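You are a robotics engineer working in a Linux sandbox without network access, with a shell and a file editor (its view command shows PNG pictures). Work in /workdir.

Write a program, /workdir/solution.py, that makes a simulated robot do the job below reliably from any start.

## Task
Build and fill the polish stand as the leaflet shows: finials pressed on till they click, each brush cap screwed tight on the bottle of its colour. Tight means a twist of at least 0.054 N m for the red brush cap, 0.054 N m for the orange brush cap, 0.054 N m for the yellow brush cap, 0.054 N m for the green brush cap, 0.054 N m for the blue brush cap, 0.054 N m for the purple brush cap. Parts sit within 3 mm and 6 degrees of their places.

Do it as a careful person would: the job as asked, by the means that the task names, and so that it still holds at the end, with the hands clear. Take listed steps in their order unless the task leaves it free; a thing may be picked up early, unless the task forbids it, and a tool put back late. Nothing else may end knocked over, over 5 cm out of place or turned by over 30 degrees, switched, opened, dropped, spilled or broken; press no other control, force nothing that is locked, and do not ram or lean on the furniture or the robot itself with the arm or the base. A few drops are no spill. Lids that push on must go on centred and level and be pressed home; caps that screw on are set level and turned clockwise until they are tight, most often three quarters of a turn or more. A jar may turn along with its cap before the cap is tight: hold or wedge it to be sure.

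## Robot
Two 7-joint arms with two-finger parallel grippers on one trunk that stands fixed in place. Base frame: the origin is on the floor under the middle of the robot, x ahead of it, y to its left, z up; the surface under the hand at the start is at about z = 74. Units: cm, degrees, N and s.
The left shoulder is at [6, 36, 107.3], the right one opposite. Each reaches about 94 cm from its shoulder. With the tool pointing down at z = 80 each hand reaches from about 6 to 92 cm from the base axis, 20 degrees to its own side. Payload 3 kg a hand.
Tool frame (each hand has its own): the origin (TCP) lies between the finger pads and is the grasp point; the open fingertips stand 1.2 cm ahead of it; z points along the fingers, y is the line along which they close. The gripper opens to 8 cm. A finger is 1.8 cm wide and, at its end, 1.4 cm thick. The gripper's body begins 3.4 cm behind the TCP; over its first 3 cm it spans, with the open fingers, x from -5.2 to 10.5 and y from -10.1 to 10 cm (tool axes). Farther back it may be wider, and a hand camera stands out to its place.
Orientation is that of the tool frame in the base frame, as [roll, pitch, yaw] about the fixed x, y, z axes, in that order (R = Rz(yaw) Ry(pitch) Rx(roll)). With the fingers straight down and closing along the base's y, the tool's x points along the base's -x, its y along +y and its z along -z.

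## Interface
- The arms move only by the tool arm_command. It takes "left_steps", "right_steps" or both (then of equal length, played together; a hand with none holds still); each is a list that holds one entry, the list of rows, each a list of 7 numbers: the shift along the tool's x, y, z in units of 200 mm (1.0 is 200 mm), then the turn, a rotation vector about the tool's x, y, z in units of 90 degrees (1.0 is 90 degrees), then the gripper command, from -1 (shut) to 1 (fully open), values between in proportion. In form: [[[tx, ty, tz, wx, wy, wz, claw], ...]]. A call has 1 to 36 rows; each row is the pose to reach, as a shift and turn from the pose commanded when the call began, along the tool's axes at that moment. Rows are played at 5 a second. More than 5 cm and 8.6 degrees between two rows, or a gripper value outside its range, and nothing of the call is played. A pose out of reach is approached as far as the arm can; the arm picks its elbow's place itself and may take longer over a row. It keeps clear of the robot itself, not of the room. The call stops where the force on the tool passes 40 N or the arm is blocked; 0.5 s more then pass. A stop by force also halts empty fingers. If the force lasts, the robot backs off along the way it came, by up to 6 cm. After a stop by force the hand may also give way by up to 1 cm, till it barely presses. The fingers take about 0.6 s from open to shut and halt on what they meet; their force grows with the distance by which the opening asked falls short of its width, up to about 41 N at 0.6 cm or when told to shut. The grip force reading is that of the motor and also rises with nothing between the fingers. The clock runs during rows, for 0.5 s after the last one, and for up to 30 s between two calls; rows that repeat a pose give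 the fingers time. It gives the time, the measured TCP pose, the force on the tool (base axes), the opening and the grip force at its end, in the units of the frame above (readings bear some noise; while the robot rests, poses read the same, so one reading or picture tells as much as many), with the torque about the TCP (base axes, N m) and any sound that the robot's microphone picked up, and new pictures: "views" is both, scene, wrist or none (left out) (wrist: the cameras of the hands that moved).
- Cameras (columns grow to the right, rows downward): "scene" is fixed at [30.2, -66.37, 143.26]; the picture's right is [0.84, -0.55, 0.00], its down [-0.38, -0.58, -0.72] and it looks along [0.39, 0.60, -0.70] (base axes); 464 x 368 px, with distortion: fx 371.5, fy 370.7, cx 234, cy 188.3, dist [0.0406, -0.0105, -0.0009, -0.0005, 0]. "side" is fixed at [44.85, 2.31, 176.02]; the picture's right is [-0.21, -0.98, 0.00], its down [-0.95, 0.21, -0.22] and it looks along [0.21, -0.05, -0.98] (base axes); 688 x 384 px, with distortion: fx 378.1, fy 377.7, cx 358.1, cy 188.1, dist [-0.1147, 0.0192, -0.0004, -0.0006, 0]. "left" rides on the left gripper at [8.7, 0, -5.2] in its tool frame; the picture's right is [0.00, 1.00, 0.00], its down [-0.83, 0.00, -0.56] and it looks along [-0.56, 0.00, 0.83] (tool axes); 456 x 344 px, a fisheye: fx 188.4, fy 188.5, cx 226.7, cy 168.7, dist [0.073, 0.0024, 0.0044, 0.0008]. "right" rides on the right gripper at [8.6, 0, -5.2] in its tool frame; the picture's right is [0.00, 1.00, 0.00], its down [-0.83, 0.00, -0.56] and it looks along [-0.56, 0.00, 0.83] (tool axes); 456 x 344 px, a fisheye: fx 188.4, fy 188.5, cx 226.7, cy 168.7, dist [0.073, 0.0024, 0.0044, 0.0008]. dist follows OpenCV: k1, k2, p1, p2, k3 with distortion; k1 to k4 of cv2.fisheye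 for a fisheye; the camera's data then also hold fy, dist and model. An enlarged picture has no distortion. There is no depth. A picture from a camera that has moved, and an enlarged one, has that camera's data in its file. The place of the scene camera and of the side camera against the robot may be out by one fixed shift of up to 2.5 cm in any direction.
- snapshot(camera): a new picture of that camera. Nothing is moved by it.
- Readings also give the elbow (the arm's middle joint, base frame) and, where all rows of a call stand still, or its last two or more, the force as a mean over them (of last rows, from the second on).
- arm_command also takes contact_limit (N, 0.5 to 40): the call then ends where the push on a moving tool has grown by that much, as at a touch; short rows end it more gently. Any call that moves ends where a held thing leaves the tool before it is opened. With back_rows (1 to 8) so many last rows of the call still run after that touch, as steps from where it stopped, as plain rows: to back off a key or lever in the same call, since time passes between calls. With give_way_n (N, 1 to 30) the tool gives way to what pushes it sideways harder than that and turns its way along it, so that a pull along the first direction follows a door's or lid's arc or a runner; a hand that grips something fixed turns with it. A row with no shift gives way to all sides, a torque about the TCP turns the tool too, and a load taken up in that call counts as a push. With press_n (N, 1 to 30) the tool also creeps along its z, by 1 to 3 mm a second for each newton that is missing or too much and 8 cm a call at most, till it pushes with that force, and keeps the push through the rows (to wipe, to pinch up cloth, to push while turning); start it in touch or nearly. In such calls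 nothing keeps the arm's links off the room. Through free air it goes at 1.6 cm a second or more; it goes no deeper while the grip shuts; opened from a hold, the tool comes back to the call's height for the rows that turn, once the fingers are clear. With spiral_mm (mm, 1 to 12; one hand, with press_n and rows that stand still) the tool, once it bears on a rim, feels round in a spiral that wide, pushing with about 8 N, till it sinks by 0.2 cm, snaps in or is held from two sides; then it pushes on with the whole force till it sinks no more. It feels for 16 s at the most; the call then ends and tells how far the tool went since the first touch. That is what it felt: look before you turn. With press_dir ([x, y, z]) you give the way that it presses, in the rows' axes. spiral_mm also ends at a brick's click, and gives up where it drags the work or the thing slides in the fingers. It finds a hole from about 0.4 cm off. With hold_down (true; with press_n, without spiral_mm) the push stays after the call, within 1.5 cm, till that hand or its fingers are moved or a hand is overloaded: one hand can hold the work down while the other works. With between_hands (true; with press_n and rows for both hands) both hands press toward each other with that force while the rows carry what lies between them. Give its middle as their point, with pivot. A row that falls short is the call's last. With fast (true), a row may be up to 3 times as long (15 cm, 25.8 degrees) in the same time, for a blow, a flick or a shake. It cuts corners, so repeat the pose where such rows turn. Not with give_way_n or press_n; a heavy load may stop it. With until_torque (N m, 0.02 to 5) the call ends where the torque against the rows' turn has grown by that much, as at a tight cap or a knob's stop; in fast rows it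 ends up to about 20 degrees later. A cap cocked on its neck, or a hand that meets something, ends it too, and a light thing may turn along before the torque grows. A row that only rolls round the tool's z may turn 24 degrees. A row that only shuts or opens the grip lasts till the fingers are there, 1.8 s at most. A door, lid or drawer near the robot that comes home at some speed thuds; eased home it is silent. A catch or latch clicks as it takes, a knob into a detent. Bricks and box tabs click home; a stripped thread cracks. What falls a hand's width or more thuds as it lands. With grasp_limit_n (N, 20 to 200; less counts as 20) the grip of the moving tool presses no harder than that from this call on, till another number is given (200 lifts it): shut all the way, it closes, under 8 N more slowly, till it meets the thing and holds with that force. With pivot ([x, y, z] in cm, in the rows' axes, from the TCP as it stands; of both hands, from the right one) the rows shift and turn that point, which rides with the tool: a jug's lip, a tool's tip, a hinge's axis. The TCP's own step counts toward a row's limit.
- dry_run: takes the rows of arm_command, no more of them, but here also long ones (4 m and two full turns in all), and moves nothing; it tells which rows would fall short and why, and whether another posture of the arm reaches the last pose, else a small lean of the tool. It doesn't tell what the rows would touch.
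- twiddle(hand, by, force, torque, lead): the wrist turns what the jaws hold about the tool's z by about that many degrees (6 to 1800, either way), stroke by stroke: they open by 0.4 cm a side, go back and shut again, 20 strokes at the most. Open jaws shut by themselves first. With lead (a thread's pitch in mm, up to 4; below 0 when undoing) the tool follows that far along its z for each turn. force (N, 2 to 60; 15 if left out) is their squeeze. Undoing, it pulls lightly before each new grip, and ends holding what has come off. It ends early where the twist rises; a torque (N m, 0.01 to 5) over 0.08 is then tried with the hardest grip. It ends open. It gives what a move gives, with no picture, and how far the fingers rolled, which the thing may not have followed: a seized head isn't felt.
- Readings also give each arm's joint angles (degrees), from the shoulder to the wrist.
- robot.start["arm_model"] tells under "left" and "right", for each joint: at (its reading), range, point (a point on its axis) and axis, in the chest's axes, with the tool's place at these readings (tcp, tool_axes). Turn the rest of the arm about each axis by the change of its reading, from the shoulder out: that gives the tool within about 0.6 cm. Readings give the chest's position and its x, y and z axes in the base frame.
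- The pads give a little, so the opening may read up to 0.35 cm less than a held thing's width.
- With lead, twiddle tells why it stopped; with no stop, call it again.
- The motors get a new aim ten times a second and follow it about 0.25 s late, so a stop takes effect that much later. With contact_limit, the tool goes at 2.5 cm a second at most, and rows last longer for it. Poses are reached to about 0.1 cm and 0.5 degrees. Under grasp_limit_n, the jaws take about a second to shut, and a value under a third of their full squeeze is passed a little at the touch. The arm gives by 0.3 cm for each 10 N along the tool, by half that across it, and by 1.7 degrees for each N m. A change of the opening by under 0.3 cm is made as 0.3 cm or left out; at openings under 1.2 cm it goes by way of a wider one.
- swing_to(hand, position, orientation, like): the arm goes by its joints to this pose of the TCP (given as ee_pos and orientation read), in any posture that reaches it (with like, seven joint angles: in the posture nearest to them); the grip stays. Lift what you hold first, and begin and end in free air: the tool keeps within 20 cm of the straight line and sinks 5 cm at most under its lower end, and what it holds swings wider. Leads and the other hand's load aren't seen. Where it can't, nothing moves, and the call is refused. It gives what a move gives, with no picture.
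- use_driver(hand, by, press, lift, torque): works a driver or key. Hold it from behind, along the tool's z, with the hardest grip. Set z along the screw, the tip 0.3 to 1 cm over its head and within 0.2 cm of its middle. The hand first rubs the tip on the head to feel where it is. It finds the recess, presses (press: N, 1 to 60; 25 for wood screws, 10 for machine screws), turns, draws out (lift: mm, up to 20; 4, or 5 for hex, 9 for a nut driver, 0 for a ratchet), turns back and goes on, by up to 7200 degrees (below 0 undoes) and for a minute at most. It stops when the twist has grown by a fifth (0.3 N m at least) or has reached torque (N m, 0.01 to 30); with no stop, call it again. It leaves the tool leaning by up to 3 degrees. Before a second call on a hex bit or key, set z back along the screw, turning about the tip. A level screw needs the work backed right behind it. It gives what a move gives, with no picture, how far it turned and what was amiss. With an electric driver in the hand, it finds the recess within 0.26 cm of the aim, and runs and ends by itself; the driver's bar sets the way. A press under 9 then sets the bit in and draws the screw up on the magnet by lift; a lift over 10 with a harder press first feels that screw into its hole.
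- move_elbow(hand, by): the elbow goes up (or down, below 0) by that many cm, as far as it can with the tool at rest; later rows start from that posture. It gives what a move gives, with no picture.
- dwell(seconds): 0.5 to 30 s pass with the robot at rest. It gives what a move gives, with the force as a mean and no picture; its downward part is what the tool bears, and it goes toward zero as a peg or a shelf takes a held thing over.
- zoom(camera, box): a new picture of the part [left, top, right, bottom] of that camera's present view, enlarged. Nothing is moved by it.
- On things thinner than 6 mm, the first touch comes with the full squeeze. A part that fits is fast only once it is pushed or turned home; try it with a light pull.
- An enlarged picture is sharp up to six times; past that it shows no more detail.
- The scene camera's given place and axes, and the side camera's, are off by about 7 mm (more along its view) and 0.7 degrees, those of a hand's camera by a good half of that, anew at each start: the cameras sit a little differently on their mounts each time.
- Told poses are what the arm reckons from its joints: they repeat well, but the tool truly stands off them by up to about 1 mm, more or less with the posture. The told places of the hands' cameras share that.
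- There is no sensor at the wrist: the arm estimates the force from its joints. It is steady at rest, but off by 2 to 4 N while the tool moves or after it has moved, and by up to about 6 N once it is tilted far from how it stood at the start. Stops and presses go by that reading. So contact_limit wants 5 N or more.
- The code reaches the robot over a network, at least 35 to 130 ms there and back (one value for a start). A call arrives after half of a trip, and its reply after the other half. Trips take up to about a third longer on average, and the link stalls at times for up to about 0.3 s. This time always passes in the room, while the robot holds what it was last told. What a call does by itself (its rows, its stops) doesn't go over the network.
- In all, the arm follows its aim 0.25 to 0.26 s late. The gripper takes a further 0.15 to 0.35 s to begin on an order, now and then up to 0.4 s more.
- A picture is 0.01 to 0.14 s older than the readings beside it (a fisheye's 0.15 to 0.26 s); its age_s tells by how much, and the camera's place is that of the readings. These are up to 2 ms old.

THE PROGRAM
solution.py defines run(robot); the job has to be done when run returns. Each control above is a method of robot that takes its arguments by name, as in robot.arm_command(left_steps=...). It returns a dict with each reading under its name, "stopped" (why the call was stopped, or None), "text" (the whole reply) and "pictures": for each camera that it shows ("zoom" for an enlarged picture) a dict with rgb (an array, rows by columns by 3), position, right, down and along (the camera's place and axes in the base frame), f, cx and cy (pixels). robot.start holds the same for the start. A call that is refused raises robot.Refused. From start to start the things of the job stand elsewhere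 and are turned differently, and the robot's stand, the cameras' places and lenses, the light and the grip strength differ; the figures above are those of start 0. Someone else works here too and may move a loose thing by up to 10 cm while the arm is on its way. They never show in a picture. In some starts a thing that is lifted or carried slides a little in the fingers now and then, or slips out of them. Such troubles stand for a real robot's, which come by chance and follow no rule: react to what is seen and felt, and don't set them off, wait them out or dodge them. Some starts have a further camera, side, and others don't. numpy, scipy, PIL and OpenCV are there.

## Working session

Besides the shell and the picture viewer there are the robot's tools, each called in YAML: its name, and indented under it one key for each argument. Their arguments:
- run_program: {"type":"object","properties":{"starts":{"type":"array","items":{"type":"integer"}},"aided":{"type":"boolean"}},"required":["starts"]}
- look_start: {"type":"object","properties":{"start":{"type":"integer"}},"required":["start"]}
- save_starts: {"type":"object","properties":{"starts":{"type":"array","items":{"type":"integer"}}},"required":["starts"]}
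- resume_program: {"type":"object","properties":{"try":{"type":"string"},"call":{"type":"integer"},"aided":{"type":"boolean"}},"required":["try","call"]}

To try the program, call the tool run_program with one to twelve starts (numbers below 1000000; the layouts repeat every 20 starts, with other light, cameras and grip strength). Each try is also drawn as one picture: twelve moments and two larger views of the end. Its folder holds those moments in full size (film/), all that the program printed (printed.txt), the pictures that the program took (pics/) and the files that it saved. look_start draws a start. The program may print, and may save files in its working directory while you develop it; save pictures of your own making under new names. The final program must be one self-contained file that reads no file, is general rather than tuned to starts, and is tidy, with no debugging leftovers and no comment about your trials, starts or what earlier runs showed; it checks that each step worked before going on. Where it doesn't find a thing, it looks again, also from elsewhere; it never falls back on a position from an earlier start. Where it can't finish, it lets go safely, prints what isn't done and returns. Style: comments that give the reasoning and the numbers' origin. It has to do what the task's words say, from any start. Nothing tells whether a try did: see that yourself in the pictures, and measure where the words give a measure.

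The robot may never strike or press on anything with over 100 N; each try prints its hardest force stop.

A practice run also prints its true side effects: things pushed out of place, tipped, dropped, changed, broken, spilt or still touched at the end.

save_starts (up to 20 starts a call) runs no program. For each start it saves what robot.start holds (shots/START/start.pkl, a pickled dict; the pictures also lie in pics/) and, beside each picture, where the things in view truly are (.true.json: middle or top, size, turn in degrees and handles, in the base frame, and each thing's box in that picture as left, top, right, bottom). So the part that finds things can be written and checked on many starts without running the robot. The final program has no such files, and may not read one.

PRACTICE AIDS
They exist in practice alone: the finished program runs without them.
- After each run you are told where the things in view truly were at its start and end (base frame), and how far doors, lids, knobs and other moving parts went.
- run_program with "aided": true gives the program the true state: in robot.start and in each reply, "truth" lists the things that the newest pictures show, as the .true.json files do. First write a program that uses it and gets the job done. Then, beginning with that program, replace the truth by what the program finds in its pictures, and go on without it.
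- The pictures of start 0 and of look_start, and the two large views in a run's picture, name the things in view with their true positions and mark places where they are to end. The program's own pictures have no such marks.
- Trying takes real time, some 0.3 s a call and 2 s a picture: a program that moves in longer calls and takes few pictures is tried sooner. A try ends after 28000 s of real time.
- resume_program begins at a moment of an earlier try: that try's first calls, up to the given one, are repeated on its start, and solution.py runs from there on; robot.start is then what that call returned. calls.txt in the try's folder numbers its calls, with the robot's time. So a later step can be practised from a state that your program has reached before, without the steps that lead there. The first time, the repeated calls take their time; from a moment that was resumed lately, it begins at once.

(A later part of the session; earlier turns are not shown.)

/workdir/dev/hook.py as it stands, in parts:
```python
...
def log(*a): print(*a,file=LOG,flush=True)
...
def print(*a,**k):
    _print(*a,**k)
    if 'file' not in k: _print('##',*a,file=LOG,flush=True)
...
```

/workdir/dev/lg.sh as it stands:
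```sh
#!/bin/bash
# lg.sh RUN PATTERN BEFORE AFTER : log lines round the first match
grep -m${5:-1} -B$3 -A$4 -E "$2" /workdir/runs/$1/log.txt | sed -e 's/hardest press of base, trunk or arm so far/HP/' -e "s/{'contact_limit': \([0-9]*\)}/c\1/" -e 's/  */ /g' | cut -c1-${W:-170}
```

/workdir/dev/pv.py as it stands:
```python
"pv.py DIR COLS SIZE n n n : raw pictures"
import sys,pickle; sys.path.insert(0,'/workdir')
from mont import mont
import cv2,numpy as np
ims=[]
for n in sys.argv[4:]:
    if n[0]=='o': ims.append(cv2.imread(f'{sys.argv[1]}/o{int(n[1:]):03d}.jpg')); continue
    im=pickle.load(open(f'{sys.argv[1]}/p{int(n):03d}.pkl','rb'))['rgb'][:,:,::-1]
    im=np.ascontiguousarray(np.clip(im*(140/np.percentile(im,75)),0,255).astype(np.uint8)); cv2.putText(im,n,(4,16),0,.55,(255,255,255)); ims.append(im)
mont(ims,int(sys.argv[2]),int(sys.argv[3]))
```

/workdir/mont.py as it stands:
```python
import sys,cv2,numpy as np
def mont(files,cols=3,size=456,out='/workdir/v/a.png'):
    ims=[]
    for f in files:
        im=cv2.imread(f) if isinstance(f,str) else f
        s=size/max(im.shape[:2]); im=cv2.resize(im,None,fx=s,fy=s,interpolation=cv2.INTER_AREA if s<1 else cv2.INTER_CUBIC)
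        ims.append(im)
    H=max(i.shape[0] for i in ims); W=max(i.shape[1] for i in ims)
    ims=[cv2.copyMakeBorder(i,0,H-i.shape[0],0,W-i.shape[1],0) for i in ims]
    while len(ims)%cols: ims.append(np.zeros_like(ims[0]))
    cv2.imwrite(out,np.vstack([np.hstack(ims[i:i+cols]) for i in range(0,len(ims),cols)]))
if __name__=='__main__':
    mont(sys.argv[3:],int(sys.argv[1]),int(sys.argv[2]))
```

```bash
cd /workdir && dev/lg.sh 033_start105 "Setback" 30 22
```

```text
 yellow bottle (array([64.18, 18.86, 74. ]), 9.6)
 green bottle (array([56.81, 13.16, 74. ]), 18.1)
 blue bottle (array([49.35, -0.91, 74. ]), 31.1)
 purple bottle (array([55.44, -9.93, 74. ]), 37.0)
 red cap (array([74.28, 13.27, 77.4 ]), -0.0)
 orange cap (array([73.68, 0.7 , 77.4 ]), -0.0)
 yellow cap (array([74.65, 21.7 , 77.4 ]), 0.0)
 green cap (array([73.89, 4.87, 77.4 ]), -0.0)
 blue cap (array([74.47, 17.47, 77.4 ]), -0.0)
 purple cap (array([74.07, 9.07, 77.4 ]), 0.0)
 rack (array([74.21, 11.17, 74. ]), 87.4)
 finial (array([ 81.45, -18.55, 74. ]), -0.0)
 finial (array([ 80.7 , -30.25, 74. ]), -0.0)
 > plan riser right [ 1. -0. 2.6 180. -0. 0. ] 1.33
28 78 l 17 [46.01, 52.03, 106.0] [-180.0, -0.2, -179.9] F [-1.2, 1.9, 0.4] g 8.0 0.0 
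29 80 r 2 [45.95, -52.02, 105.99] [179.9, -0.1, 179.7] F [-0.8, -0.6, -0.8] g 5.8 0.1 
30 83 r 14 [78.39, -49.11, 82.55] [180.0, -0.1, -92.5] F [-2.3, -0.3, -2.0] g 5.8 0.1 
 > confirm riser 0.97 [-0.02 -0.01 0. -0. 0. 0.02]
 measure [13] sag [0.03 0.05 0.09] riser 0.98/106 [-0. -0. -0.]
32 85 r 3 c10 [78.45, -49.14, 80.14] [180.0, -0.1, -92.5] F [-0.2, -0.5, 0.2] g 5.8 0.1 
33 88 r 11 c10 [78.49, -49.14, 76.63] [180.0, -0.1, -92.5] F [-1.0, -0.5, -0.6] g 5.8 0.1 
34 89 r 2 [78.49, -49.14, 76.64] [179.9, -0.1, -92.4] F [-2.0, -1.3, 1.3] g 4.6 35.7 
 measure [14] sag [0.02 0.07 0.04] riser 0.94/60 [ 0. -0.03 -0.09]
 > grip [-0.03 -0.02 0.02 0.03 -0.14 0.08]
36 91 r 8 [78.51, -49.1, 82.09] [179.9, -0.2, -92.5] F [-1.0, -1.4, -5.9] g 4.6 36.1 
37 92 r 2 [78.49, -49.12, 86.13] [179.9, -0.2, -92.5] F [-1.0, 1.2, -3.7] g 4.6 35.9 
38 95 r 11 [69.67, -20.58, 86.15] [179.7, 0.1, -91.2] F [-1.5, 0.7, -3.4] g 4.6 35.8 
 > in hand 0.92 [-0. 0. -0. 0.02 -0. -0.04]
 measure [16, 15] sag [0.04 0.04 0.03] slab 0.00/0 [-0. 0. 0.]
 measure [16, 15] sag [0.04 0.04 0.03] slab 0.00/0 [-0. 0. 0.] riser 0.94/110 [ 0. 0.01 0. 0.07 0.01 -0.06]
## Setback at the riser: the slab is not where it was.
41 98 r 10 c15 [69.62, -20.63, 90.13] [179.7, 0.1, -91.2] F [-0.3, -1.5, -6.9] g 4.6 36.1 
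42 102 r 15 [45.98, -52.05, 106.03] [-179.8, 0.0, 179.8] F [0.3, 0.4, -3.7] g 4.6 36.6 
43 107 l 20 [59.2, -17.46, 102.2] [179.7, -10.2, 179.9] F [-0.9, 0.6, 1.7] g 8.0 0.1 
44 108 l 1 [59.21, -17.44, 102.22] [179.7, -10.2, 179.9] F [-0.8, 0.5, 1.6] g 8.0 0.0 
46 111 l 14 [62.49, -10.43, 102.74] [179.7, -15.1, 105.2] F [-0.9, -0.6, 0.8] g 8.0 0.0 
 > found slab [ 68.59 -19.4 74. 0. -0. -91.32]
48 117 l 20 [45.97, 52.0, 105.97] [179.9, 0.1, 179.9] F [0.2, 1.6, 2.3] g 8.0 0.1 
49 121 r 15 [69.8, -20.58, 86.09] [179.9, 0.1, -91.5] F [-3.8, -1.0, -3.3] g 4.6 36.2 
 > in hand 0.94 [ 0. -0. -0. -0.01 0.03 0.07]
 measure [20, 19] sag [0.01 0.03 0.05] slab 0.00/0 [-0. 0. -0.]
 measure [20, 19] sag [0.01 0.03 0.05] slab 0.00/0 [-0. 0. -0.] riser 0.95/109 [ 0. 0. -0.01 0.06 0.03 0.06]
## Setback at the riser: the slab is not where it was.
52 124 r 10 c15 [69.77, -20.6, 90.06] [179.9, 0.0, -91.5] F [-1.3, -1.0, -5.4] g 4.6 35.5 
53 128 r 15 [46.0, -52.06, 106.04] [179.9, -0.1, 179.7] F [-1.3, -0.6, -4.3] g 4.6 36.3 
54 133 l 20 [59.22, -17.43, 102.18] [-179.8, -10.1, -179.9] F [1.7, -0.3, 3.2] g 8.0 0.0 
55 133 l 1 [59.23, -17.41, 102.19] [-179.8, -10.1, -179.9] F [1.7, -0.3, 3.2] g 8.0 0.0 
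57 137 l 14 [62.53, -10.4, 102.72] [179.9, -14.9, 105.0] F [0.7, 1.0, 2.9] g 8.0 0.1 
 > found slab [ 68.58 -19.42 74. 0. -0. -91.34]
59 143 l 20 [45.96, 52.0, 105.99] [-179.8, 0.0, -179.9] F [0.3, -0.7, 2.6] g 8.0 0.1 
60 147 r 15 [69.76, -20.61, 86.09] [180.0, -0.1, -91.3] F [-2.3, 1.2, -4.8] g 4.6 36.2 
 > in hand 0.93 [ 0. -0. -0. -0.03 0.06 0.03]
 measure [24, 23] sag [ 0. 0.09 -0.03] slab 0.00/0 [0. 0. 0.]
```

```bash
cd /workdir && python3 dev/pv.py runs/033_start105 3 420 o15 o16 o14 && dev/lg.sh 033_start106 "Setback" 46 6
```

```text
==== STEP well bar cpu 40
 > plan well bar right [ 3. 0. 1.5 127.28 -127.28 -0. ] 1.72
100 200 r 2 [62.5, -20.65, 82.74] [180.0, 0.2, -173.8] F [-1.0, 1.7, -2.6] g 4.42 0.0 
101 204 r 12 [57.46, -52.8, 81.57] [-180.0, 0.2, -174.6] F [-0.8, 1.4, -1.4] g 4.42 0.1 
 > confirm well bar 0.95 [ 0.01 -0.04 0. 0. -0. 0.03]
 measure [38] sag [ 0.04 -0.04 0.05] well bar 0.98/137 [-0. -0. -0.01]
103 205 r 3 c10 [57.45, -52.77, 79.05] [-180.0, 0.1, -174.6] F [-3.2, 0.0, 0.1] g 4.42 0.0 
104 208 r 11 c10 [57.42, -52.74, 75.55] [-180.0, 0.2, -174.6] F [-0.9, 1.0, -0.7] g 4.42 0.1 
105 210 r 2 [57.43, -52.74, 75.55] [-180.0, 0.2, -174.6] F [-1.7, 0.8, -0.4] g 3.22 30.2 
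 measure [39] sag [ 0.03 -0.04 0.07] well bar 0.99/109 [ 0.02 -0.01 0.06]
 > grip [-0.01 -0.02 0.02 0.04 0.13 0.08]
107 212 r 8 [57.37, -52.78, 81.06] [-180.0, 0.2, -174.6] F [-1.8, 2.0, -0.9] g 3.22 29.5 
108 213 r 2 [57.41, -52.81, 85.1] [-180.0, 0.1, -174.6] F [-2.1, 1.5, -1.9] g 3.22 29.7 
109 216 r 12 [68.67, -19.91, 85.01] [-179.8, 0.4, -173.6] F [-1.7, 0.4, -0.6] g 3.22 29.8 
 > in hand 0.79 [-0. 0. 0. -0. -0.29 0. ]
 > slid? 0.79 [-0. 0. 0. -0. -0.29 0. ]
 measure [41, 40] sag [-0. -0.07 0.03] slab 0.93/190 [ 0.04 -0.11 -0.07] riser 0.98/115 [ 0.01 -0.05 -0.07] well bar 0.98/262 [-0.02 -0.08 0. ]
 measure [41, 40] sag [ 0. -0.07 0.05] slab 0.92/190 [ 0.01 -0.01 -0.01] riser 0.98/112 [-0. 0. -0.01] well bar 0.98/262 [-0. -0. 0.01] well bar 0.98/218 [ 0. -0.01 0.01 
112 224 r 6 [68.63, -20.0, 83.91] [-180.0, -0.1, -173.6] F [0.2, 0.2, 0.0] g 3.22 29.8 
 > hover [-0. -0.05 2.78 -0.02 0.01 0.11]
113 227 r 11 c8 [68.66, -20.02, 82.97] [-180.0, 0.0, -173.6] F [-1.8, 1.7, -0.2] g 3.22 30.0 
 > entry [ 0.02 -0.02 1.84 0.08 0.01 0.11] None
114 229 r 9 c18 [68.62, -20.0, 81.14] [-180.0, 0.0, -173.6] F [-0.7, 0.3, 0.4] g 3.22 29.3 
 > deep [-0.01 -0.06 0.01 0.08 0.01 0.11]
 > in hand 0.80 [ 0. 0.02 -0.01 0.02 0.02 0. ]
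 > slid? 0.87 [-1.03 -0.02 1.95 0.08 24.13 0.24]
 > misfit 2.91
116 239 r 18 [68.56, -20.01, 86.86] [-180.0, 0.0, -173.6] F [-1.8, 1.2, -2.9] g 3.22 29.9 
117 241 r 7 [66.88, -20.19, 86.4] [-179.9, 24.1, -173.6] F [-2.6, -0.1, -0.6] g 3.22 30.4 
 > in hand 0.37 [-0.13 0. 0.07 -0.17 2.6 -0.07]
 > slid? 0.87 [-0.96 -0.01 0.59 -0.14 13.66 0.02]
 measure [44, 43] sag [ 0.01 -0.06 0.06] slab 0.92/266 [-0.01 0.03 0.02] riser 0.98/192 [ 0. -0.01 -0.03] well bar 0.98/263 [ 0.01 -0.03 -0.03]
 measure [44, 43] sag [ 0.01 -0.06 0.09] slab 0.89/264 [-0. -0. 0.02] riser 0.98/192 [-0. -0.01 -0.02] well bar 0.94/263 [ 0. -0. 0.01] well bar 0.66/155 [-0.02 0.01 0.02
120 248 r 8 [65.82, -20.26, 85.18] [-179.8, 37.8, -173.6] F [-0.8, 0.1, 0.1] g 3.22 30.1 
 > hover [-0.03 -0.01 2.8 -0.23 0.01 -0.07]
121 251 r 12 c8 [65.84, -20.34, 84.2] [-179.8, 37.7, -173.6] F [-1.9, -0.5, 1.3] g 3.22 29.9 
 > entry [ 0.05 -0.01 1.82 -0.33 0.01 -0.07] None
122 254 r 9 c18 [65.8, -20.31, 82.38] [-179.8, 37.8, -173.6] F [-1.4, -1.0, 1.5] g 3.22 30.3 
 > deep [ 0.01 -0.04 0. -0.23 0.01 -0.07]
 > in hand 0.73 [-0.13 0.02 0.32 -0.16 0.63 -0.17]
 > slid? 0.82 [-0.6 0. 0.7 -0.05 0.63 -0.01]
 > misfit 0.25
124 258 r 2 [65.79, -20.31, 82.36] [-179.5, 38.2, -173.4] F [-2.7, 0.5, 2.5] g 3.93 0.0 
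125 260 r 8 [65.72, -20.31, 87.37] [-179.5, 38.2, -173.4] F [-0.9, -1.2, -1.2] g 3.93 0.0 
 measure [46] sag [-0.01 -0.08 0.03] slab 0.84/108 [0.03 0.03 0.05] riser 0.19/34 [ 0.05 -0.05 0.03] well bar 0.98/131 [ 0.03 -0. 0.04]
 > seated well bar 0.43 [-0.05 -0.01 -0.04 -0.09 -0.8 0.04]
## Setback at the well bar: the well bar does not sit in its place.
127 262 r 2 [65.72, -20.31, 87.37] [-179.5, 38.2, -173.4] F [-1.0, -1.2, -1.2] g 4.62 0.1 
128 265 r 10 c15 [65.64, -20.26, 91.39] [-179.5, 38.2, -173.4] F [-1.4, 0.0, -1.3] g 4.62 0.1 
129 267 r 10 [61.24, -16.98, 102.24] [-179.9, -10.1, -180.0] F [-0.4, 1.2, -2.1] g 4.62 0.1 
131 271 r 14 [67.09, -21.67, 102.77] [179.9, -15.1, -105.4] F [-2.5, 2.0, 0.0] g 4.62 0.1 
 > seated well bar 0.46 [-0.01 -0.25 0.37 0.52 -0.44 0.52]
133 278 r 20 [68.3, -16.9, 103.24] [179.9, -25.0, 119.8] F [-2.6, 0.1, -2.3] g 4.62 0.1 
```

View /workdir/v/a.png

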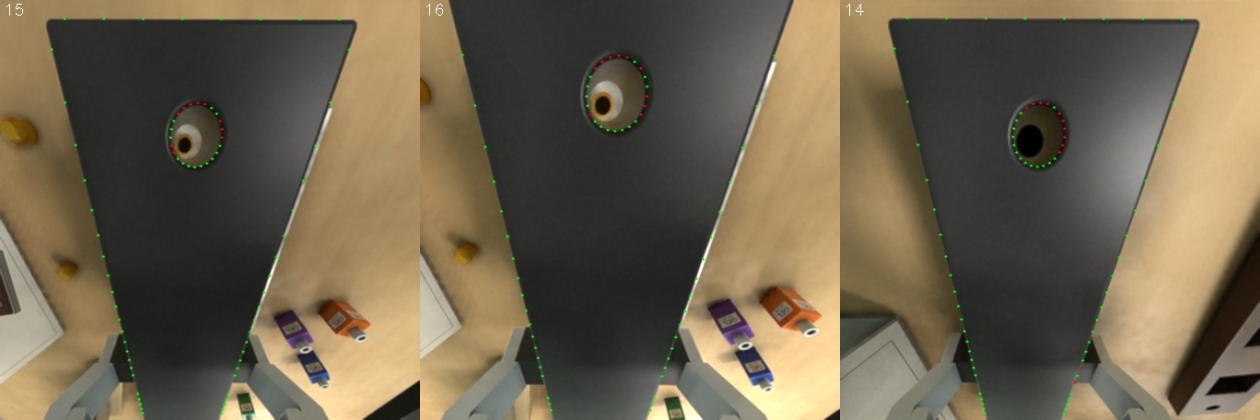

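```bash
cd /workdir && cat > dev/inhand.py <<'E'
import sys,re,glob,collections,numpy as np
D=collections.defaultdict(list)
for f in sorted(glob.glob('runs/%s_*/log.txt'%sys.argv[1])):
    L=open(f).read().split('\n'); step=''
    for i,l in enumerate(L):
        if l.startswith('==== STEP'): step=l[10:].split(' cpu')[0]
        if l.startswith('  > in hand'):
            e=float(l.split()[3]); kind=step.split()[-1]
            nxt=L[i+1]
            if 'slid?' in nxt: print(f[5:17],i,step,'|',re.sub(' +',' ',l[12:]),'|',re.sub(' +',' ',nxt[4:]),'|',re.sub(' +',' ',L[i+2])[:40] if 'measure' not in L[i+2] else '')
            D[kind].append(e)
for k,v in D.items(): print(k,len(v),np.percentile(v,[0,5,25,50,75,100]).round(2))
E
python3 dev/inhand.py 033 | cut -c1-200
```

```text
033_start100 86 well bar | 0.67 [-0.02 0.01 -0.01 0.07 0.24 -0. ] | slid? 0.67 [-0.02 0.01 -0.01 0.07 0.24 -0. ] | 
033_start100 96 well bar | 0.70 [ 0. 0.01 0.01 -0.02 -0.07 0. ] | slid? 0.70 [ 0. 0.01 0.01 -0.02 -0.07 0. ] |  > misfit 0.07
033_start100 120 well bar | 0.70 [-0.01 -0.01 0. -0.01 0.04 -0.07] | slid? 0.70 [-0.01 -0.01 0. -0.01 0.04 -0.07] | 
033_start100 130 well bar | 0.65 [-0.01 0.02 -0.01 0.04 0.08 0.02] | slid? 0.65 [-0.01 0.02 -0.01 0.04 0.08 0.02] |  > misfit 0.19
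033_start100 161 finial | 0.85 [ 0.05 0. -0.02 0.01 -0.08 -0. ] | slid? 0.88 [-0.25 0.01 0.15 -0.01 -1.83 -0. ] |  > misfit 0.07
033_start100 308 purple bottle | 0.00 [-0. -0. -0. -0. -0. -0.] | slid? 0.70 [ 0.09 -0. 0.03 -0.12 -3.39 0.12] |  > misfit 0.11
033_start100 333 red bottle | 0.79 [ 0.03 0. -0.03 -0.01 -0.31 -0.24] | slid? 0.89 [-0.16 -0.01 0.03 0.79 -2.64 0.2 ] | 
033_start100 376 orange bottle | 0.80 [-0. -0. 0. 0.03 -0.06 0.04] | slid? 0.83 [ 0.46 0.06 2.63 -0.17 26.4 0.03] |  > misfit 3.19
033_start100 381 orange bottle | 0.44 [ 0.08 -0.04 -0.08 0.34 1.17 -0.27] | slid? 0.52 [-0.36 -0.08 0.74 0.35 -0.04 -0.26] | ## Setback at the orange bottle: the ora
033_start100 387 orange bottle | 0.35 [ 0.38 0.04 -0.47 0.02 7.17 -0.12] | slid? 0.47 [ 0.4 -0.01 0. 0.17 -2.52 -0.01] | ## Setting the orange bottle aside: the 
033_start100 425 orange bottle | 0.00 [ 0. -0. 0. 0. 0. -0.] | slid? 0.00 [ 0. -0. 0. 0. 0. -0.] | ## Setback at the orange bottle: the ora
033_start100 469 orange bottle | 0.83 [ 0.01 -0. -0.01 0.07 -0.04 -0.11] | slid? 0.97 [-0.03 -0. 0.08 0.23 5.2 -0.04] |  > misfit 0.22
033_start100 504 yellow bottle | 0.84 [-0.03 -0. 0.02 -0.07 -0.24 -0.03] | slid? 0.84 [-0.03 -0. 0.02 -0.07 -0.24 -0.03] | 
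033_start100 523 yellow bottle | 0.00 [ 0. 0. 0. 0. -0. 0.] | slid? 0.00 [ 0. 0. 0. 0. -0. 0.] | ## Setback at the yellow bottle: the yel
033_start100 569 yellow bottle | 0.80 [-0.01 -0. 0.01 0.04 -0.33 -0.09] | slid? 0.80 [-0.01 -0. 0.01 0.04 -0.33 -0.09] |  > misfit 0.09
033_start101 86 well bar | 0.75 [-0.01 0. -0. 0.01 -0.09 0.03] | slid? 0.75 [-0.01 0. -0. 0.01 -0.09 0.03] | 
033_start101 96 well bar | 0.82 [ 0.01 0.01 -0. 0.04 0.01 0.01] | slid? 0.84 [ 0.06 -0. 1.56 0.01 6.92 -0.01] |  > misfit 1.83
033_start101 101 well bar | 0.37 [ 0.14 -0.03 -0.17 0.22 0.71 0.34] | slid? 0.62 [-1.13 0.01 -0.34 0.39 11.21 -0.06] | ## Setback at the well bar: the well bar
033_start101 108 well bar | 0.30 [ 0.12 -0.02 -0.14 0.19 0.91 0.21] | slid? 0.55 [-1.1 -0. -0.37 0.65 15.7 0.29] | ## Setting the well bar aside: the well 
033_start102 84 well bar | 0.70 [-0.01 0.01 -0. 0.05 0.14 -0.01] | slid? 0.71 [-0. 0.01 -0. 0.05 0.08 -0.02] | 
033_start102 94 well bar | 0.79 [ 0.01 0.01 -0. -0.02 0.03 0. ] | slid? 0.80 [ 0. 0.01 -0. -0.03 0.05 -0.01] |  > misfit 0.04
033_start102 116 well bar | 0.79 [-0.02 -0.01 0.01 -0.04 -0.15 -0.05] | slid? 0.79 [-0.02 -0.01 0.01 -0.04 -0.15 -0.05] | 
033_start102 126 well bar | 0.79 [ 0.01 0.01 0. 0.03 -0.12 0.07] | slid? 0.79 [ 0.01 0.01 0. 0.03 -0.12 0.07] |  > misfit 0.02
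033_start102 331 purple bottle | 0.77 [ 0. 0. 0.01 0.02 0.08 -0.07] | slid? 0.77 [ 0. 0. 0.01 0.02 0.08 -0.07] |  > misfit 0.08
033_start102 355 red bottle | 0.84 [ 0.08 0. -0.05 0.14 0.01 -0.02] | slid? 0.84 [ 0.08 0. -0.05 0.14 0.01 -0.02] | 
033_start102 365 red bottle | 0.74 [-0. -0. 0. 0.04 -0.35 -0.01] | slid? 0.74 [-0. -0. 0. 0.04 -0.35 -0.01] |  > misfit 0.06
033_start102 397 orange bottle | 0.79 [ 0. -0.01 0. -0.02 -0.05 -0.02] | slid? 0.79 [ 0. -0.01 0. -0.02 -0.05 -0.02] |  > misfit 0.01
033_start102 429 yellow bottle | 0.00 [ 0. -0. 0. -0. -0. 0.] | slid? 0.82 [ 0.01 0. -0.24 0.15 -4.77 -0.22] |  > misfit 0.36
033_start102 515 red cap | 0.83 [ 0.02 0.02 -0.03 0.52 0.42 -0.01] | slid? 0.83 [ 0.02 0.02 -0.03 0.52 0.42 -0.01] | 
033_start103 86 well bar | 0.72 [ 0. 0. -0.01 0.02 0.16 0.04] | slid? 0.73 [-0.02 0. -0.01 0.01 0.28 -0. ] | 
033_start103 96 well bar | 0.77 [ 0.01 0.01 -0. 0.05 -0.33 0.02] | slid? 0.77 [ 0.01 0.01 -0. 0.05 -0.33 0.02] |  > misfit 0.05
033_start103 119 well bar | 0.77 [ 0. 0.01 -0. 0.02 -0.14 0.05] | slid? 0.77 [ 0. 0.01 -0. 0.02 -0.14 0.05] | 
033_start103 129 well bar | 0.79 [ 0. 0.01 -0.01 -0.01 -0.34 0.07] | slid? 0.79 [ 0. 0.01 -0.01 -0.01 -0.34 0.07] |  > misfit 0.02
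033_start103 338 red bottle | 0.79 [-0.01 -0.01 0. -0.06 -0.56 -0.04] | slid? 0.79 [-0.01 -0.01 0. -0.06 -0.56 -0.04] |  > misfit 0.02
033_start103 370 orange bottle | 0.79 [-0. -0. -0. 0.09 -0.4 0.01] | slid? 0.79 [-0. -0. -0. 0.09 -0.4 0.01] |  > misfit 0.03
033_start103 404 yellow bottle | 0.83 [ 0.02 -0. -0.02 0.09 -0.42 -0.03] | slid? 0.99 [ 0.01 -0.01 0.03 0.06 2.13 0.07] |  > misfit 0.04
033_start104 88 well bar | 0.75 [-0.02 -0.01 0. -0.04 -0.01 -0.03] | slid? 0.75 [-0.02 -0.01 0. -0.04 -0.01 -0.03] | 
033_start104 98 well bar | 0.79 [0.01 0. 0. 0.02 0.03 0.07] | slid? 0.79 [0.01 0. 0. 0.02 0.03 0.07] |  > misfit 0.15
033_start104 120 well bar | 0.77 [-0.01 -0.01 0. -0.03 -0.09 -0.06] | slid? 0.77 [-0.01 -0.01 0. -0.03 -0.09 -0.06] | 
033_start104 130 well bar | 0.80 [ 0.02 0.01 0. 0. -0.26 0.06] | slid? 0.80 [ 0.02 0.01 0. 0. -0.26 0.06] |  > misfit 0.03
033_start104 346 purple bottle | 0.75 [-0.01 0. 0.01 0.11 -0.16 -0.13] | slid? 0.78 [ 0.06 -0. 0.04 0. -3.5 -0.08] |  > misfit 0.03
033_start104 370 red bottle | 0.82 [ 0.08 -0. -0.05 -0.04 0.27 0.03] | slid? 0.85 [ 0.21 -0.01 -0.17 -0.04 -8.65 0.03] | 
033_start104 383 red bottle | 0.81 [-0.18 0.01 0.38 0.37 5.66 -0.11] | slid? 0.82 [-0.19 0.01 0.39 0.32 5.67 -0.14] | 
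033_start104 393 red bottle | 0.00 [ 0. 0. 0. -0. 0. 0.] | slid? 0.00 [ 0. 0. 0. -0. 0. 0.] | ## Setback at the red bottle: the red bo
033_start104 399 red bottle | 0.83 [ 0.02 -0.01 -0. 0.13 -0.14 0.03] | slid? 0.83 [ 0.02 -0.01 -0. 0.13 -0.14 0.03] | 
033_start104 406 red bottle | 0.83 [-0.01 -0. 0.02 0.04 0.34 0.07] | slid? 0.84 [-0. -0. 0.01 0.03 0.33 0.07] |  > misfit 0.02
033_start104 458 red bottle | 0.00 [ 0. -0. -0. 0. -0. -0.] | slid? 1.00 [-0.07 -0. 0.14 0.1 5.64 -0.09] |  > misfit 0.26
033_start104 482 orange bottle | 0.84 [ 0.04 -0. -0.03 -0.02 0.39 -0.08] | slid? 0.88 [ 0.15 -0. -0.15 0.07 -8.69 -0. ] | 
033_start104 504 orange bottle | 0.00 [-0. 0. 0. 0. -0. -0.] | slid? 0.00 [-0. 0. 0. 0. -0. -0.] | ## Setback at the orange bottle: the ora
033_start104 511 orange bottle | 0.85 [-0.02 -0.01 0.02 -0.01 -0.28 -0.08] | slid? 0.87 [ 0.09 -0.01 -0.1 -0.02 -8.6 -0.09] | 
033_start104 518 orange bottle | 0.84 [-0.04 -0. -0.03 -0.08 2.25 -0.08] | slid? 0.87 [ 0. 0. -0. -0.02 -0.06 -0.09] |  > misfit 0.30
033_start104 551 orange bottle | 0.85 [ 0.02 0. -0.01 0.05 0.05 -0.16] | slid? 0.85 [ 0.02 0. -0.01 0.05 0.05 -0.16] | 
033_start104 585 orange bottle | 0.85 [ 0.04 0. -0.02 0.06 -0.21 -0.06] | slid? 0.85 [ 0.04 0. -0.02 0.06 -0.21 -0.06] | 
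033_start104 598 orange bottle | 0.84 [-0.02 -0.01 0.02 -0.06 -0.45 0.08] | slid? 0.84 [-0.02 -0.01 0.02 -0.06 -0.45 0.08] | 
033_start106 104 well bar | 0.74 [-0.01 -0. -0. 0. -0.06 -0.05] | slid? 0.74 [-0.01 -0. -0. 0. -0.06 -0.05] | 
033_start106 114 well bar | 0.76 [ 0.01 0. 0. 0.03 -0.36 0.02] | slid? 0.76 [ 0.01 0. 0. 0.03 -0.36 0.02] |  > misfit 0.14
033_start106 136 well bar | 0.79 [-0. 0. 0. -0. -0.29 0. ] | slid? 0.79 [-0. 0. 0. -0. -0.29 0. ] | 
033_start106 146 well bar | 0.80 [ 0. 0.02 -0.01 0.02 0.02 0. ] | slid? 0.87 [-1.03 -0.02 1.95 0.08 24.13 0.24] |  > misfit 2.91
033_start106 151 well bar | 0.37 [-0.13 0. 0.07 -0.17 2.6 -0.07] | slid? 0.87 [-0.96 -0.01 0.59 -0.14 13.66 0.02] | 
033_start106 161 well bar | 0.73 [-0.13 0.02 0.32 -0.16 0.63 -0.17] | slid? 0.82 [-0.6 0. 0.7 -0.05 0.63 -0.01] |  > misfit 0.25
033_start107 86 well bar | 0.75 [-0. 0.01 -0.01 0.02 -0.17 0.09] | slid? 0.75 [-0. 0.01 -0.01 0.02 -0.17 0.09] | 
033_start107 96 well bar | 0.80 [ 0.01 0.01 -0.01 0.05 0.13 -0.07] | slid? 0.81 [-1.36 0. 1.73 0.02 9.69 0.02] |  > misfit 2.07
033_start107 101 well bar | 0.41 [-0.05 -0.05 -0.03 0.6 -1.5 0.35] | slid? 0.57 [ 1.48 -0.04 -1.27 0.75 -12.13 0.42] | ## Setback at the well bar: the well bar
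033_start107 107 well bar | 0.31 [-0.06 -0.05 -0.06 0.59 -1.51 0.28] | slid? 0.47 [ 1.43 -0.03 -1.27 0.58 -11.19 0.34] | ## Setting the well bar aside: the well 
033_start108 96 well bar | 0.78 [-0.01 0.01 0. 0.03 0.06 -0. ] | slid? 0.78 [-0.01 0.01 0. 0.03 0.06 -0. ] | 
033_start108 106 well bar | 0.83 [ 0.02 0.01 -0.01 0.01 -0.07 0.03] | slid? 0.87 [-0.02 0. 1.49 -0.05 2.97 0.05] |  > misfit 1.59
033_start108 111 well bar | 0.31 [ 0.01 0.02 -0.04 -0.14 -0.96 -0.19] | slid? 0.61 [ 0.01 -0.05 -1.41 0.39 -3.89 0.28] | ## Setback at the well bar: the well bar
033_start108 117 well bar | 0.23 [-0.14 0.03 0.07 -0.14 -3.26 -0.16] | slid? 0.53 [-0.01 -0.06 -1.39 0.42 -4.06 0.33] | ## Setting the well bar aside: the well 
033_start108 152 well bar | 0.80 [-0. 0.01 0.01 0.06 0.05 0.01] | slid? 0.80 [-0. 0.01 0.01 0.06 0.05 0.01] | 
033_start108 162 well bar | 0.83 [ 0.01 0.01 -0. 0.04 -0.2 -0.02] | slid? 0.83 [ 0.01 0.01 -0. 0.04 -0.2 -0.02] |  > misfit 0.03
033_start108 184 well bar | 0.83 [-0. 0.01 0. -0.05 -0.18 0.02] | slid? 0.83 [-0. 0.01 0. -0.05 -0.18 0.02] | 
033_start108 194 well bar | 0.83 [-0. 0. 0. 0.02 0.25 0.09] | slid? 0.88 [-1.11 -0.01 1.84 0.16 19.16 0.1 ] |  > misfit 2.60
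033_start108 200 well bar | 0.37 [-0.19 0. 0.11 -0.14 0.48 0. ] | slid? 0.56 [-0.29 -0.04 0.41 0.17 21.25 0.45] | ## Setback at the well bar: the well bar
033_start108 206 well bar | 0.31 [-0.01 0. -0.04 -0.13 0.8 -0.09] | slid? 0.50 [-0.68 0.01 0.74 -0.05 21.4 0.03] | ## Setting the well bar aside: the well 
033_start108 255 well bar | 0.80 [ 0.01 0.01 0.01 -0.02 -0.23 0.09] | slid? 0.80 [ 0.01 0.01 0.01 -0.02 -0.23 0.09] | 
033_start108 265 well bar | 0.81 [-0. 0.01 -0.01 0.05 -0.08 0. ] | slid? 0.92 [-1.47 0. 1.98 0.01 16.02 0.12] |  > misfit 2.54
033_start108 270 well bar | 0.43 [-0.31 -0.01 0.21 -0.01 -1.52 0.04] | slid? 0.60 [-1.08 0.04 0.78 -0.54 10.12 -0.3 ] | ## Setback at the well bar: the well bar
033_start108 276 well bar | 0.41 [-0.31 0.01 0.05 -0.09 4.11 -0.04] | slid? 0.52 [ 0.03 -0.01 -0.04 0.03 23.61 0.15] | ## Setting the well bar aside: the well 
033_start109 88 well bar | 0.77 [-0.02 -0.01 0. -0.03 0.21 -0.05] | slid? 0.77 [-0.02 -0.01 0. -0.03 0.21 -0.05] | 
033_start109 98 well bar | 0.80 [ 0.01 0. -0. 0.02 0.1 0.02] | slid? 0.80 [ 0.01 0. -0. 0.02 0.1 0.02] |  > misfit 0.06
033_start109 122 well bar | 0.79 [-0.02 -0.02 0.01 -0.08 0.02 -0.09] | slid? 0.79 [-0.02 -0.02 0.01 -0.08 0.02 -0.09] | 
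033_start109 132 well bar | 0.79 [ 0.01 0.01 -0.01 0. -0.11 0.06] | slid? 0.79 [ 0.01 0.01 -0.01 0. -0.11 0.06] |  > misfit 0.03
033_start109 304 purple bottle | 0.80 [-0.01 0. -0. -0.06 -0.59 -0.02] | slid? 0.80 [-0.01 0. -0. -0.06 -0.59 -0.02] |  > misfit 0.02
033_start109 338 red bottle | 0.80 [ 0.01 -0.01 -0.01 0.01 -0.06 0.07] | slid? 0.97 [-0.03 -0. 0.09 0.28 4.93 -0.14] |  > misfit 0.20
033_start109 371 orange bottle | 0.81 [-0. -0. -0. 0. -0.41 -0.04] | slid? 0.81 [-0. -0. -0. 0. -0.41 -0.04] |  > misfit 0.01
033_start109 406 yellow bottle | 0.77 [ 0. -0.01 0. -0.06 0.04 -0.04] | slid? 0.95 [ 0.01 -0.01 0.08 0.18 6.36 -0.09] |  > misfit 0.17
033_start109 484 red cap | 0.80 [-0.11 -0.01 0.04 -0.4 2.79 0.02] | slid? 0.86 [ 0.09 0. -0.03 0.15 -10.1 0.02] | 
033_start109 500 red cap | 0.78 [-0.18 -0.01 0.02 0.31 3.36 0.03] | slid? 0.85 [-0.08 -0. 0.04 0.02 12.78 -0.03] | 
033_start109 735 sign | 0.84 [-0.14 0.01 0.06 -0.21 -0.01 -0.32] | slid? 0.84 [-0.14 0.01 0.06 -0.21 -0.01 -0.32] | 
033_start109 751 sign | 0.76 [ 0.03 -0.01 0. -0.13 -2.06 -0.08] | slid? 0.76 [ 0.03 -0.01 0. -0.13 -2.06 -0.08] |  > misfit 0.08
033_start110 95 well bar | 0.81 [-0. 0. -0.01 -0.01 0.14 -0.05] | slid? 0.81 [-0. 0. -0.01 -0.01 0.14 -0.05] | 
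033_start110 128 well bar | 0.68 [-0.01 -0.02 0. -0.07 -0.1 -0.15] | slid? 0.68 [-0.01 -0.02 0. -0.07 -0.1 -0.15] | 
033_start110 138 well bar | 0.70 [-0. 0.01 0. 0.04 -0.16 0.07] | slid? 0.70 [-0. 0.01 0. 0.04 -0.16 0.07] |  > misfit 0.06
033_start110 352 red bottle | 0.82 [-0. -0. -0.01 0.02 -0.5 0.05] | slid? 0.83 [-0.01 -0. -0. 0.03 -0.44 0.08] |  > misfit 0.04
033_start110 406 orange bottle | 0.81 [ 0.04 -0. -0.01 -0.03 0.04 0.01] | slid? 0.97 [-0.04 0. 0.12 0.14 5.28 -0.15] | 
033_start110 416 orange bottle | 0.84 [ 0.1 -0.01 -0.12 -0.08 -5. 0.09] | slid? 0.95 [ 0.02 -0.01 -0. -0.04 -0.03 0. ] | 
033_start110 426 orange bottle | 0.74 [-0. -0. -0.02 0.01 -2.95 0.01] | slid? 0.91 [-0.11 0. -0.05 0.15 3.64 -0.01] |  > misfit 0.24
033_start111 95 well bar | 0.66 [-0.01 0.01 -0.01 0.04 0.08 -0.04] | slid? 0.66 [-0.01 0.01 -0.01 0.04 0.08 -0.04] | 
033_start111 105 well bar | 0.75 [ 0.01 0. 0. -0.04 0.09 0.01] | slid? 0.75 [ 0.01 0. 0. -0.04 0.09 0.01] |  > misfit 0.03
033_start111 129 well bar | 0.71 [-0. -0. -0. -0.02 -0.14 -0.01] | slid? 0.71 [-0. -0. -0. -0.02 -0.14 -0.01] | 
033_start111 139 well bar | 0.70 [-0.01 0.01 -0. 0. 0.1 0.02] | slid? 0.70 [-0.01 0.01 -0. 0. 0.1 0.02] |  > misfit 0.03
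033_start111 311 purple bottle | 0.00 [-0. -0. -0. -0. -0. -0.] | slid? 0.73 [ 0.08 -0. 0.03 -0.09 -3.58 0.08] |  > misfit 0.15
033_start111 334 red bottle | 0.82 [ 0.05 -0. -0.03 -0.06 0.26 -0.09] | slid? 0.85 [ 0.15 -0. -0.13 -0.69 -8.68 -0.25] | 
033_start111 347 red bottle | 0.82 [-0.09 -0. 0.11 1.15 8.33 -0.04] | slid? 0.88 [ 0.06 -0.01 -0.08 0.36 -1.55 -0.04] | 
033_start111 357 red bottle | 0.82 [-0.09 0.01 0.12 0.69 7.17 -0.06] | slid? 0.87 [ 0.06 0.01 -0.07 0.21 -2.8 -0.12] | 
033_start111 367 red bottle | 0.81 [-0.09 0. 0.13 0.32 5.18 -0.06] | slid? 0.88 [ 0.09 -0. -0.08 0.05 -4.85 -0.07] | 
033_start111 377 red bottle | 0.83 [-0.16 -0. 0.2 0.45 8.83 0.05] | slid? 0.89 [ 0.01 -0. -0.03 0.18 -1.35 -0.04] | 
033_start111 387 red bottle | 0.82 [-0.12 -0. 0.19 0.46 8.29 0.1 ] | slid? 0.88 [ 0.02 0. -0. 0.03 -1.45 -0.1 ] | 
033_start111 400 red bottle | 0.81 [-0.11 0. 0.16 0.27 7.44 -0.09] | slid? 0.81 [-0.11 0. 0.16 0.27 7.44 -0.09] | 
033_start111 407 red bottle | 0.82 [-0.01 0. 0.01 -0.06 0.12 0. ] | slid? 0.84 [-0.03 0. 0.02 -0.04 -0.47 0.03] |  > misfit 0.04
033_start111 440 red bottle | 0.80 [-0.02 -0.01 0.02 -0.02 -0.35 -0.01] | slid? 0.80 [-0.02 -0.01 0.02 -0.02 -0.35 -0.01] |  > misfit 0.13
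033_start111 465 orange bottle | 0.85 [ 0.02 0. -0.02 -0.06 0.24 -0.05] | slid? 0.86 [ 0.01 0. -0.01 -0.05 0.37 -0.09] | 
033_start111 475 orange bottle | 0.79 [-0. -0. 0. 0.04 -0.28 0.02] | slid? 0.79 [-0. -0. 0. 0.04 -0.28 0.02] |  > misfit 0.02
033_start111 507 yellow bottle | 0.00 [-0. 0. -0. -0. -0. -0.] | slid? 0.78 [ 0.28 -0.02 0.29 -0.15 -11.46 0.11] |  > misfit 0.58
033_start111 512 yellow bottle | 0.68 [ 0.08 0. -0.06 -0.13 0.1 0.02] | slid? 1.00 [-0.32 0.01 -0.18 0.03 13.9 -0.31] | 
033_start111 522 yellow bottle | 0.00 [ 0. 0. -0. 0. -0. -0.] | slid? 0.76 [ 0.27 -0.01 0.24 -0.22 -13.5 0.15] |  > misfit 0.63
033_start111 527 yellow bottle | 0.68 [ 0.09 -0.01 -0.06 -0.2 -0.05 0.13] | slid? 1.00 [-0.36 0.01 -0.07 0.09 16.53 -0.22] | 
033_start111 537 yellow bottle | 0.00 [-0. -0. 0. -0. 0. 0.] | slid? 0.75 [-0.12 -0.02 0.22 -0.12 15.5 0.38] |  > misfit 0.66
riser 31 [0.85 0.86 0.92 0.97 0.99 1.  ]
bar 56 [0.23 0.31 0.68 0.76 0.79 0.88]
finial 28 [0.85 0.88 0.94 0.98 0.99 1.  ]
bottle 124 [0.   0.   0.81 0.86 0.92 1.  ]
cap 71 [0.78 0.86 0.9  0.94 0.96 1.  ]
sign 10 [0.76 0.8  0.86 0.88 0.89 0.91]
```

```bash
cd /workdir && sed -n 352,410p runs/033_start104/log.txt | sed -e 's/  */ /g' -e "s/{'contact_limit': \([0-9]*\)}/c\1/" | cut -c1-175
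```

```text
 measure [64] sag [ 0.02 0.02 -0.04] slab 0.95/37 [ 0.02 -0.02 -0.01] riser 0.00/0 [ 0.02 -0.02 -0.01] well bar 0.76/57 [-0.01 0. 0.04] well bar 1.00/66 [ 0.02 -0.02 0. ]
 > seated purple bottle 0.97 [-0. -0.03 0.06 0.27 0.05 0.07]
== saved 08 call 247
==== STEP red bottle cpu 77
 > plan red bottle right [ 0. 0. 3.2 0. 180. 0. ] 1.10
248 451 r 2 [66.09, -23.56, 87.84] [180.0, 0.0, -97.0] F [-1.5, 1.7, 1.6] g 3.81 0.1 
249 454 r 9 [53.81, 8.32, 87.83] [-179.8, -0.4, -106.1] F [0.6, -1.8, 1.5] g 3.81 0.1 
250 455 r 5 [53.73, 8.34, 83.23] [-179.8, -0.2, -105.9] F [0.1, -0.4, 2.5] g 3.81 0.2 
 > confirm red bottle 0.99 [-0.1 -0.07 -0. -0. -0. 0.64]
 measure [65] sag [-0.03 -0.06 0.02] red bottle 0.99/110 [ 0.02 -0. 0.19]
252 457 r 3 c10 [53.76, 8.24, 80.69] [-179.8, 0.1, -105.1] F [-0.8, 0.5, 3.1] g 3.81 0.1 
253 460 r 11 c10 [53.74, 8.25, 77.2] [-179.8, 0.1, -105.1] F [-0.5, 0.2, 1.9] g 3.81 0.2 
254 461 r 2 [53.75, 8.24, 77.2] [-179.8, 0.1, -105.1] F [-0.4, 0.2, 1.9] g 2.55 43.1 
 measure [66] sag [-0.04 -0.04 0.03] red bottle 0.95/57 [ 0.01 -0.02 -0.12]
 > grip [-0.08 0. 0.04 -0.16 0.07 0.06]
256 464 r 8 [53.77, 8.29, 82.66] [-179.8, 0.1, -105.1] F [-1.0, -0.1, 1.5] g 2.55 42.9 
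257 465 r 1 [53.75, 8.27, 84.69] [-179.9, 0.0, -105.1] F [-2.1, -0.4, 2.4] g 2.55 43.3 
258 468 r 11 [61.39, -10.72, 84.68] [-179.8, -0.1, 172.9] F [-0.8, -0.4, 2.2] g 2.55 43.6 
259 469 r 4 [61.35, -10.74, 82.29] [-179.8, 0.0, 172.5] F [-1.4, -0.8, 1.3] g 2.55 42.8 
 > in hand 0.82 [ 0.08 -0. -0.05 -0.04 0.27 0.03]
 > slid? 0.85 [ 0.21 -0.01 -0.17 -0.04 -8.65 0.03]
 measure [68, 67] sag [-0. 0.03 0.03] slab 0.82/88 [-0.03 0.06 0.06] riser 0.98/19 [-0.01 0.06 0.05] well bar 0.94/142 [-0.02 0.05 -0.16] well bar 0.98/35 [-0.05 0.03 0.04]
 measure [68, 67] sag [-0. 0.01 0.03] slab 0.80/88 [-0.01 0.02 0.1 ] riser 0.99/23 [0.01 0.01 0.09] well bar 0.93/141 [-0.01 -0.02 0.04] well bar 0.98/35 [-0.01 -0.01 0.06] re
262 476 r 7 [61.6, -10.73, 81.08] [-179.4, -6.2, 172.6] F [0.6, -0.5, 2.0] g 2.55 43.0 
 > hover [-0.03 -0.04 1.82 0.03 -0.02 0.06]
263 479 r 11 c8 [61.71, -10.7, 80.29] [-179.5, -5.7, 172.5] F [-0.7, 0.1, 6.4] g 2.55 43.4 
 > entry [ 0.1 0.01 1.03 0.13 -0.52 -0.05] None
264 482 r 9 [61.75, -10.72, 82.19] [-179.3, -5.8, 172.6] F [-1.1, 0.8, -0.1] g 2.55 42.8 
265 483 r 1 [61.7, -10.76, 86.13] [-179.2, -5.8, 172.6] F [0.3, 0.0, 1.1] g 2.55 42.9 
266 487 r 20 [61.57, -10.8, 86.22] [-179.3, -6.2, -31.5] F [-1.5, -0.8, 1.3] g 2.55 43.1 
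267 489 r 3 [61.49, -10.63, 86.18] [-179.4, -6.3, -7.7] F [0.1, 0.9, 0.2] g 2.55 42.9 
268 490 r 5 [61.46, -10.75, 82.2] [-179.4, -6.3, -7.7] F [-0.8, -0.6, 2.4] g 2.55 43.2 
 > in hand 0.81 [-0.18 0.01 0.38 0.37 5.66 -0.11]
 > slid? 0.82 [-0.19 0.01 0.39 0.32 5.67 -0.14]
 measure [70, 69] sag [-0.04 0.03 0.01] slab 0.98/96 [ 0.07 -0.05 -0.18] riser 0.00/0 [ 0.07 -0.05 -0.18] well bar 0.89/90 [ 0.09 -0.1 -0.13] well bar 0.97/64 [ 0.05 -0.01 -0.
 measure [70, 69] sag [-0.04 0.05 0.02] slab 0.97/96 [-0. 0. -0.01] riser 0.00/0 [-0. 0. -0.01] well bar 0.88/90 [-0. 0. 0.03] well bar 0.95/64 [-0. 0. -0.01] red bottle 0.89/
271 497 r 5 [61.6, -10.77, 81.47] [-179.7, -0.4, -7.5] F [-0.5, -1.4, 1.5] g 2.55 42.5 
 > hover [-0.02 0.01 1.85 0. 0.04 0.26]
272 500 r 12 c8 [61.63, -10.78, 80.42] [-179.7, -0.5, -7.5] F [-1.4, -1.0, 1.4] g 2.55 43.1 
 > entry [-0.06 0.02 0.8 0. 0.14 0.26] None
273 502 r 5 c18 [61.63, -10.75, 79.64] [-179.7, -0.5, -7.5] F [-0.1, -0.8, 2.1] g 2.55 43.3 
 > deep [-0.05 -0.01 0.02 0. 0.14 0.26]
 > in hand 0.00 [ 0. 0. 0. -0. 0. 0.]
 > slid? 0.00 [ 0. 0. 0. -0. 0. 0.]
## Setback at the red bottle: the red bottle has shifted in the fingers.
275 506 r 10 c15 [61.64, -10.74, 83.67] [-179.7, -0.5, -7.5] F [-0.7, -1.8, 1.6] g 2.55 42.7 
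276 509 r 11 [50.14, -0.08, 83.68] [-179.6, -0.5, -90.1] F [1.3, -0.3, 1.3] g 2.55 43.3 
277 510 r 5 [50.09, -0.05, 78.95] [-179.6, -0.4, -90.5] F [-1.9, -1.1, 0.4] g 2.55 42.8 
 > in hand 0.83 [ 0.02 -0.01 -0. 0.13 -0.14 0.03]
 > slid? 0.83 [ 0.02 -0.01 -0. 0.13 -0.14 0.03]
 measure [72] sag [-0. 0.02 0. ] red bottle 0.98/59 [ 0.01 -0.01 -0. 0.09 -0.1 0.06]
279 517 r 6 [50.06, -0.06, 77.83] [-179.6, -0.4, -90.5] F [-0.2, 0.0, 1.9] g 2.55 42.9 
 > hover [ 0.02 -0. 0.39 -0.16 -0.08 -0.34]
280 519 r 6 c8 [50.05, -0.14, 77.46] [-179.6, -0.4, -90.5] F [-1.5, 0.4, 1.8] g 2.55 42.8 
 > entry [-0.06 0.01 0.02 -0.16 -0.08 -0.34] None
 > in hand 0.83 [-0.01 -0. 0.02 0.04 0.34 0.07]
 > slid? 0.84 [-0. -0. 0.01 0.03 0.33 0.07]
 > misfit 0.02
282 526 r 2 [50.05, -0.14, 77.47] [-179.6, -0.4, -90.0] F [-1.5, 0.6, 2.2] g 3.25 0.1 
```

```bash
cd /workdir && python3 dev/pv.py runs/033_start104 3 480 o66 o67 o69 71 o72 73
```

```text
(no output)
```

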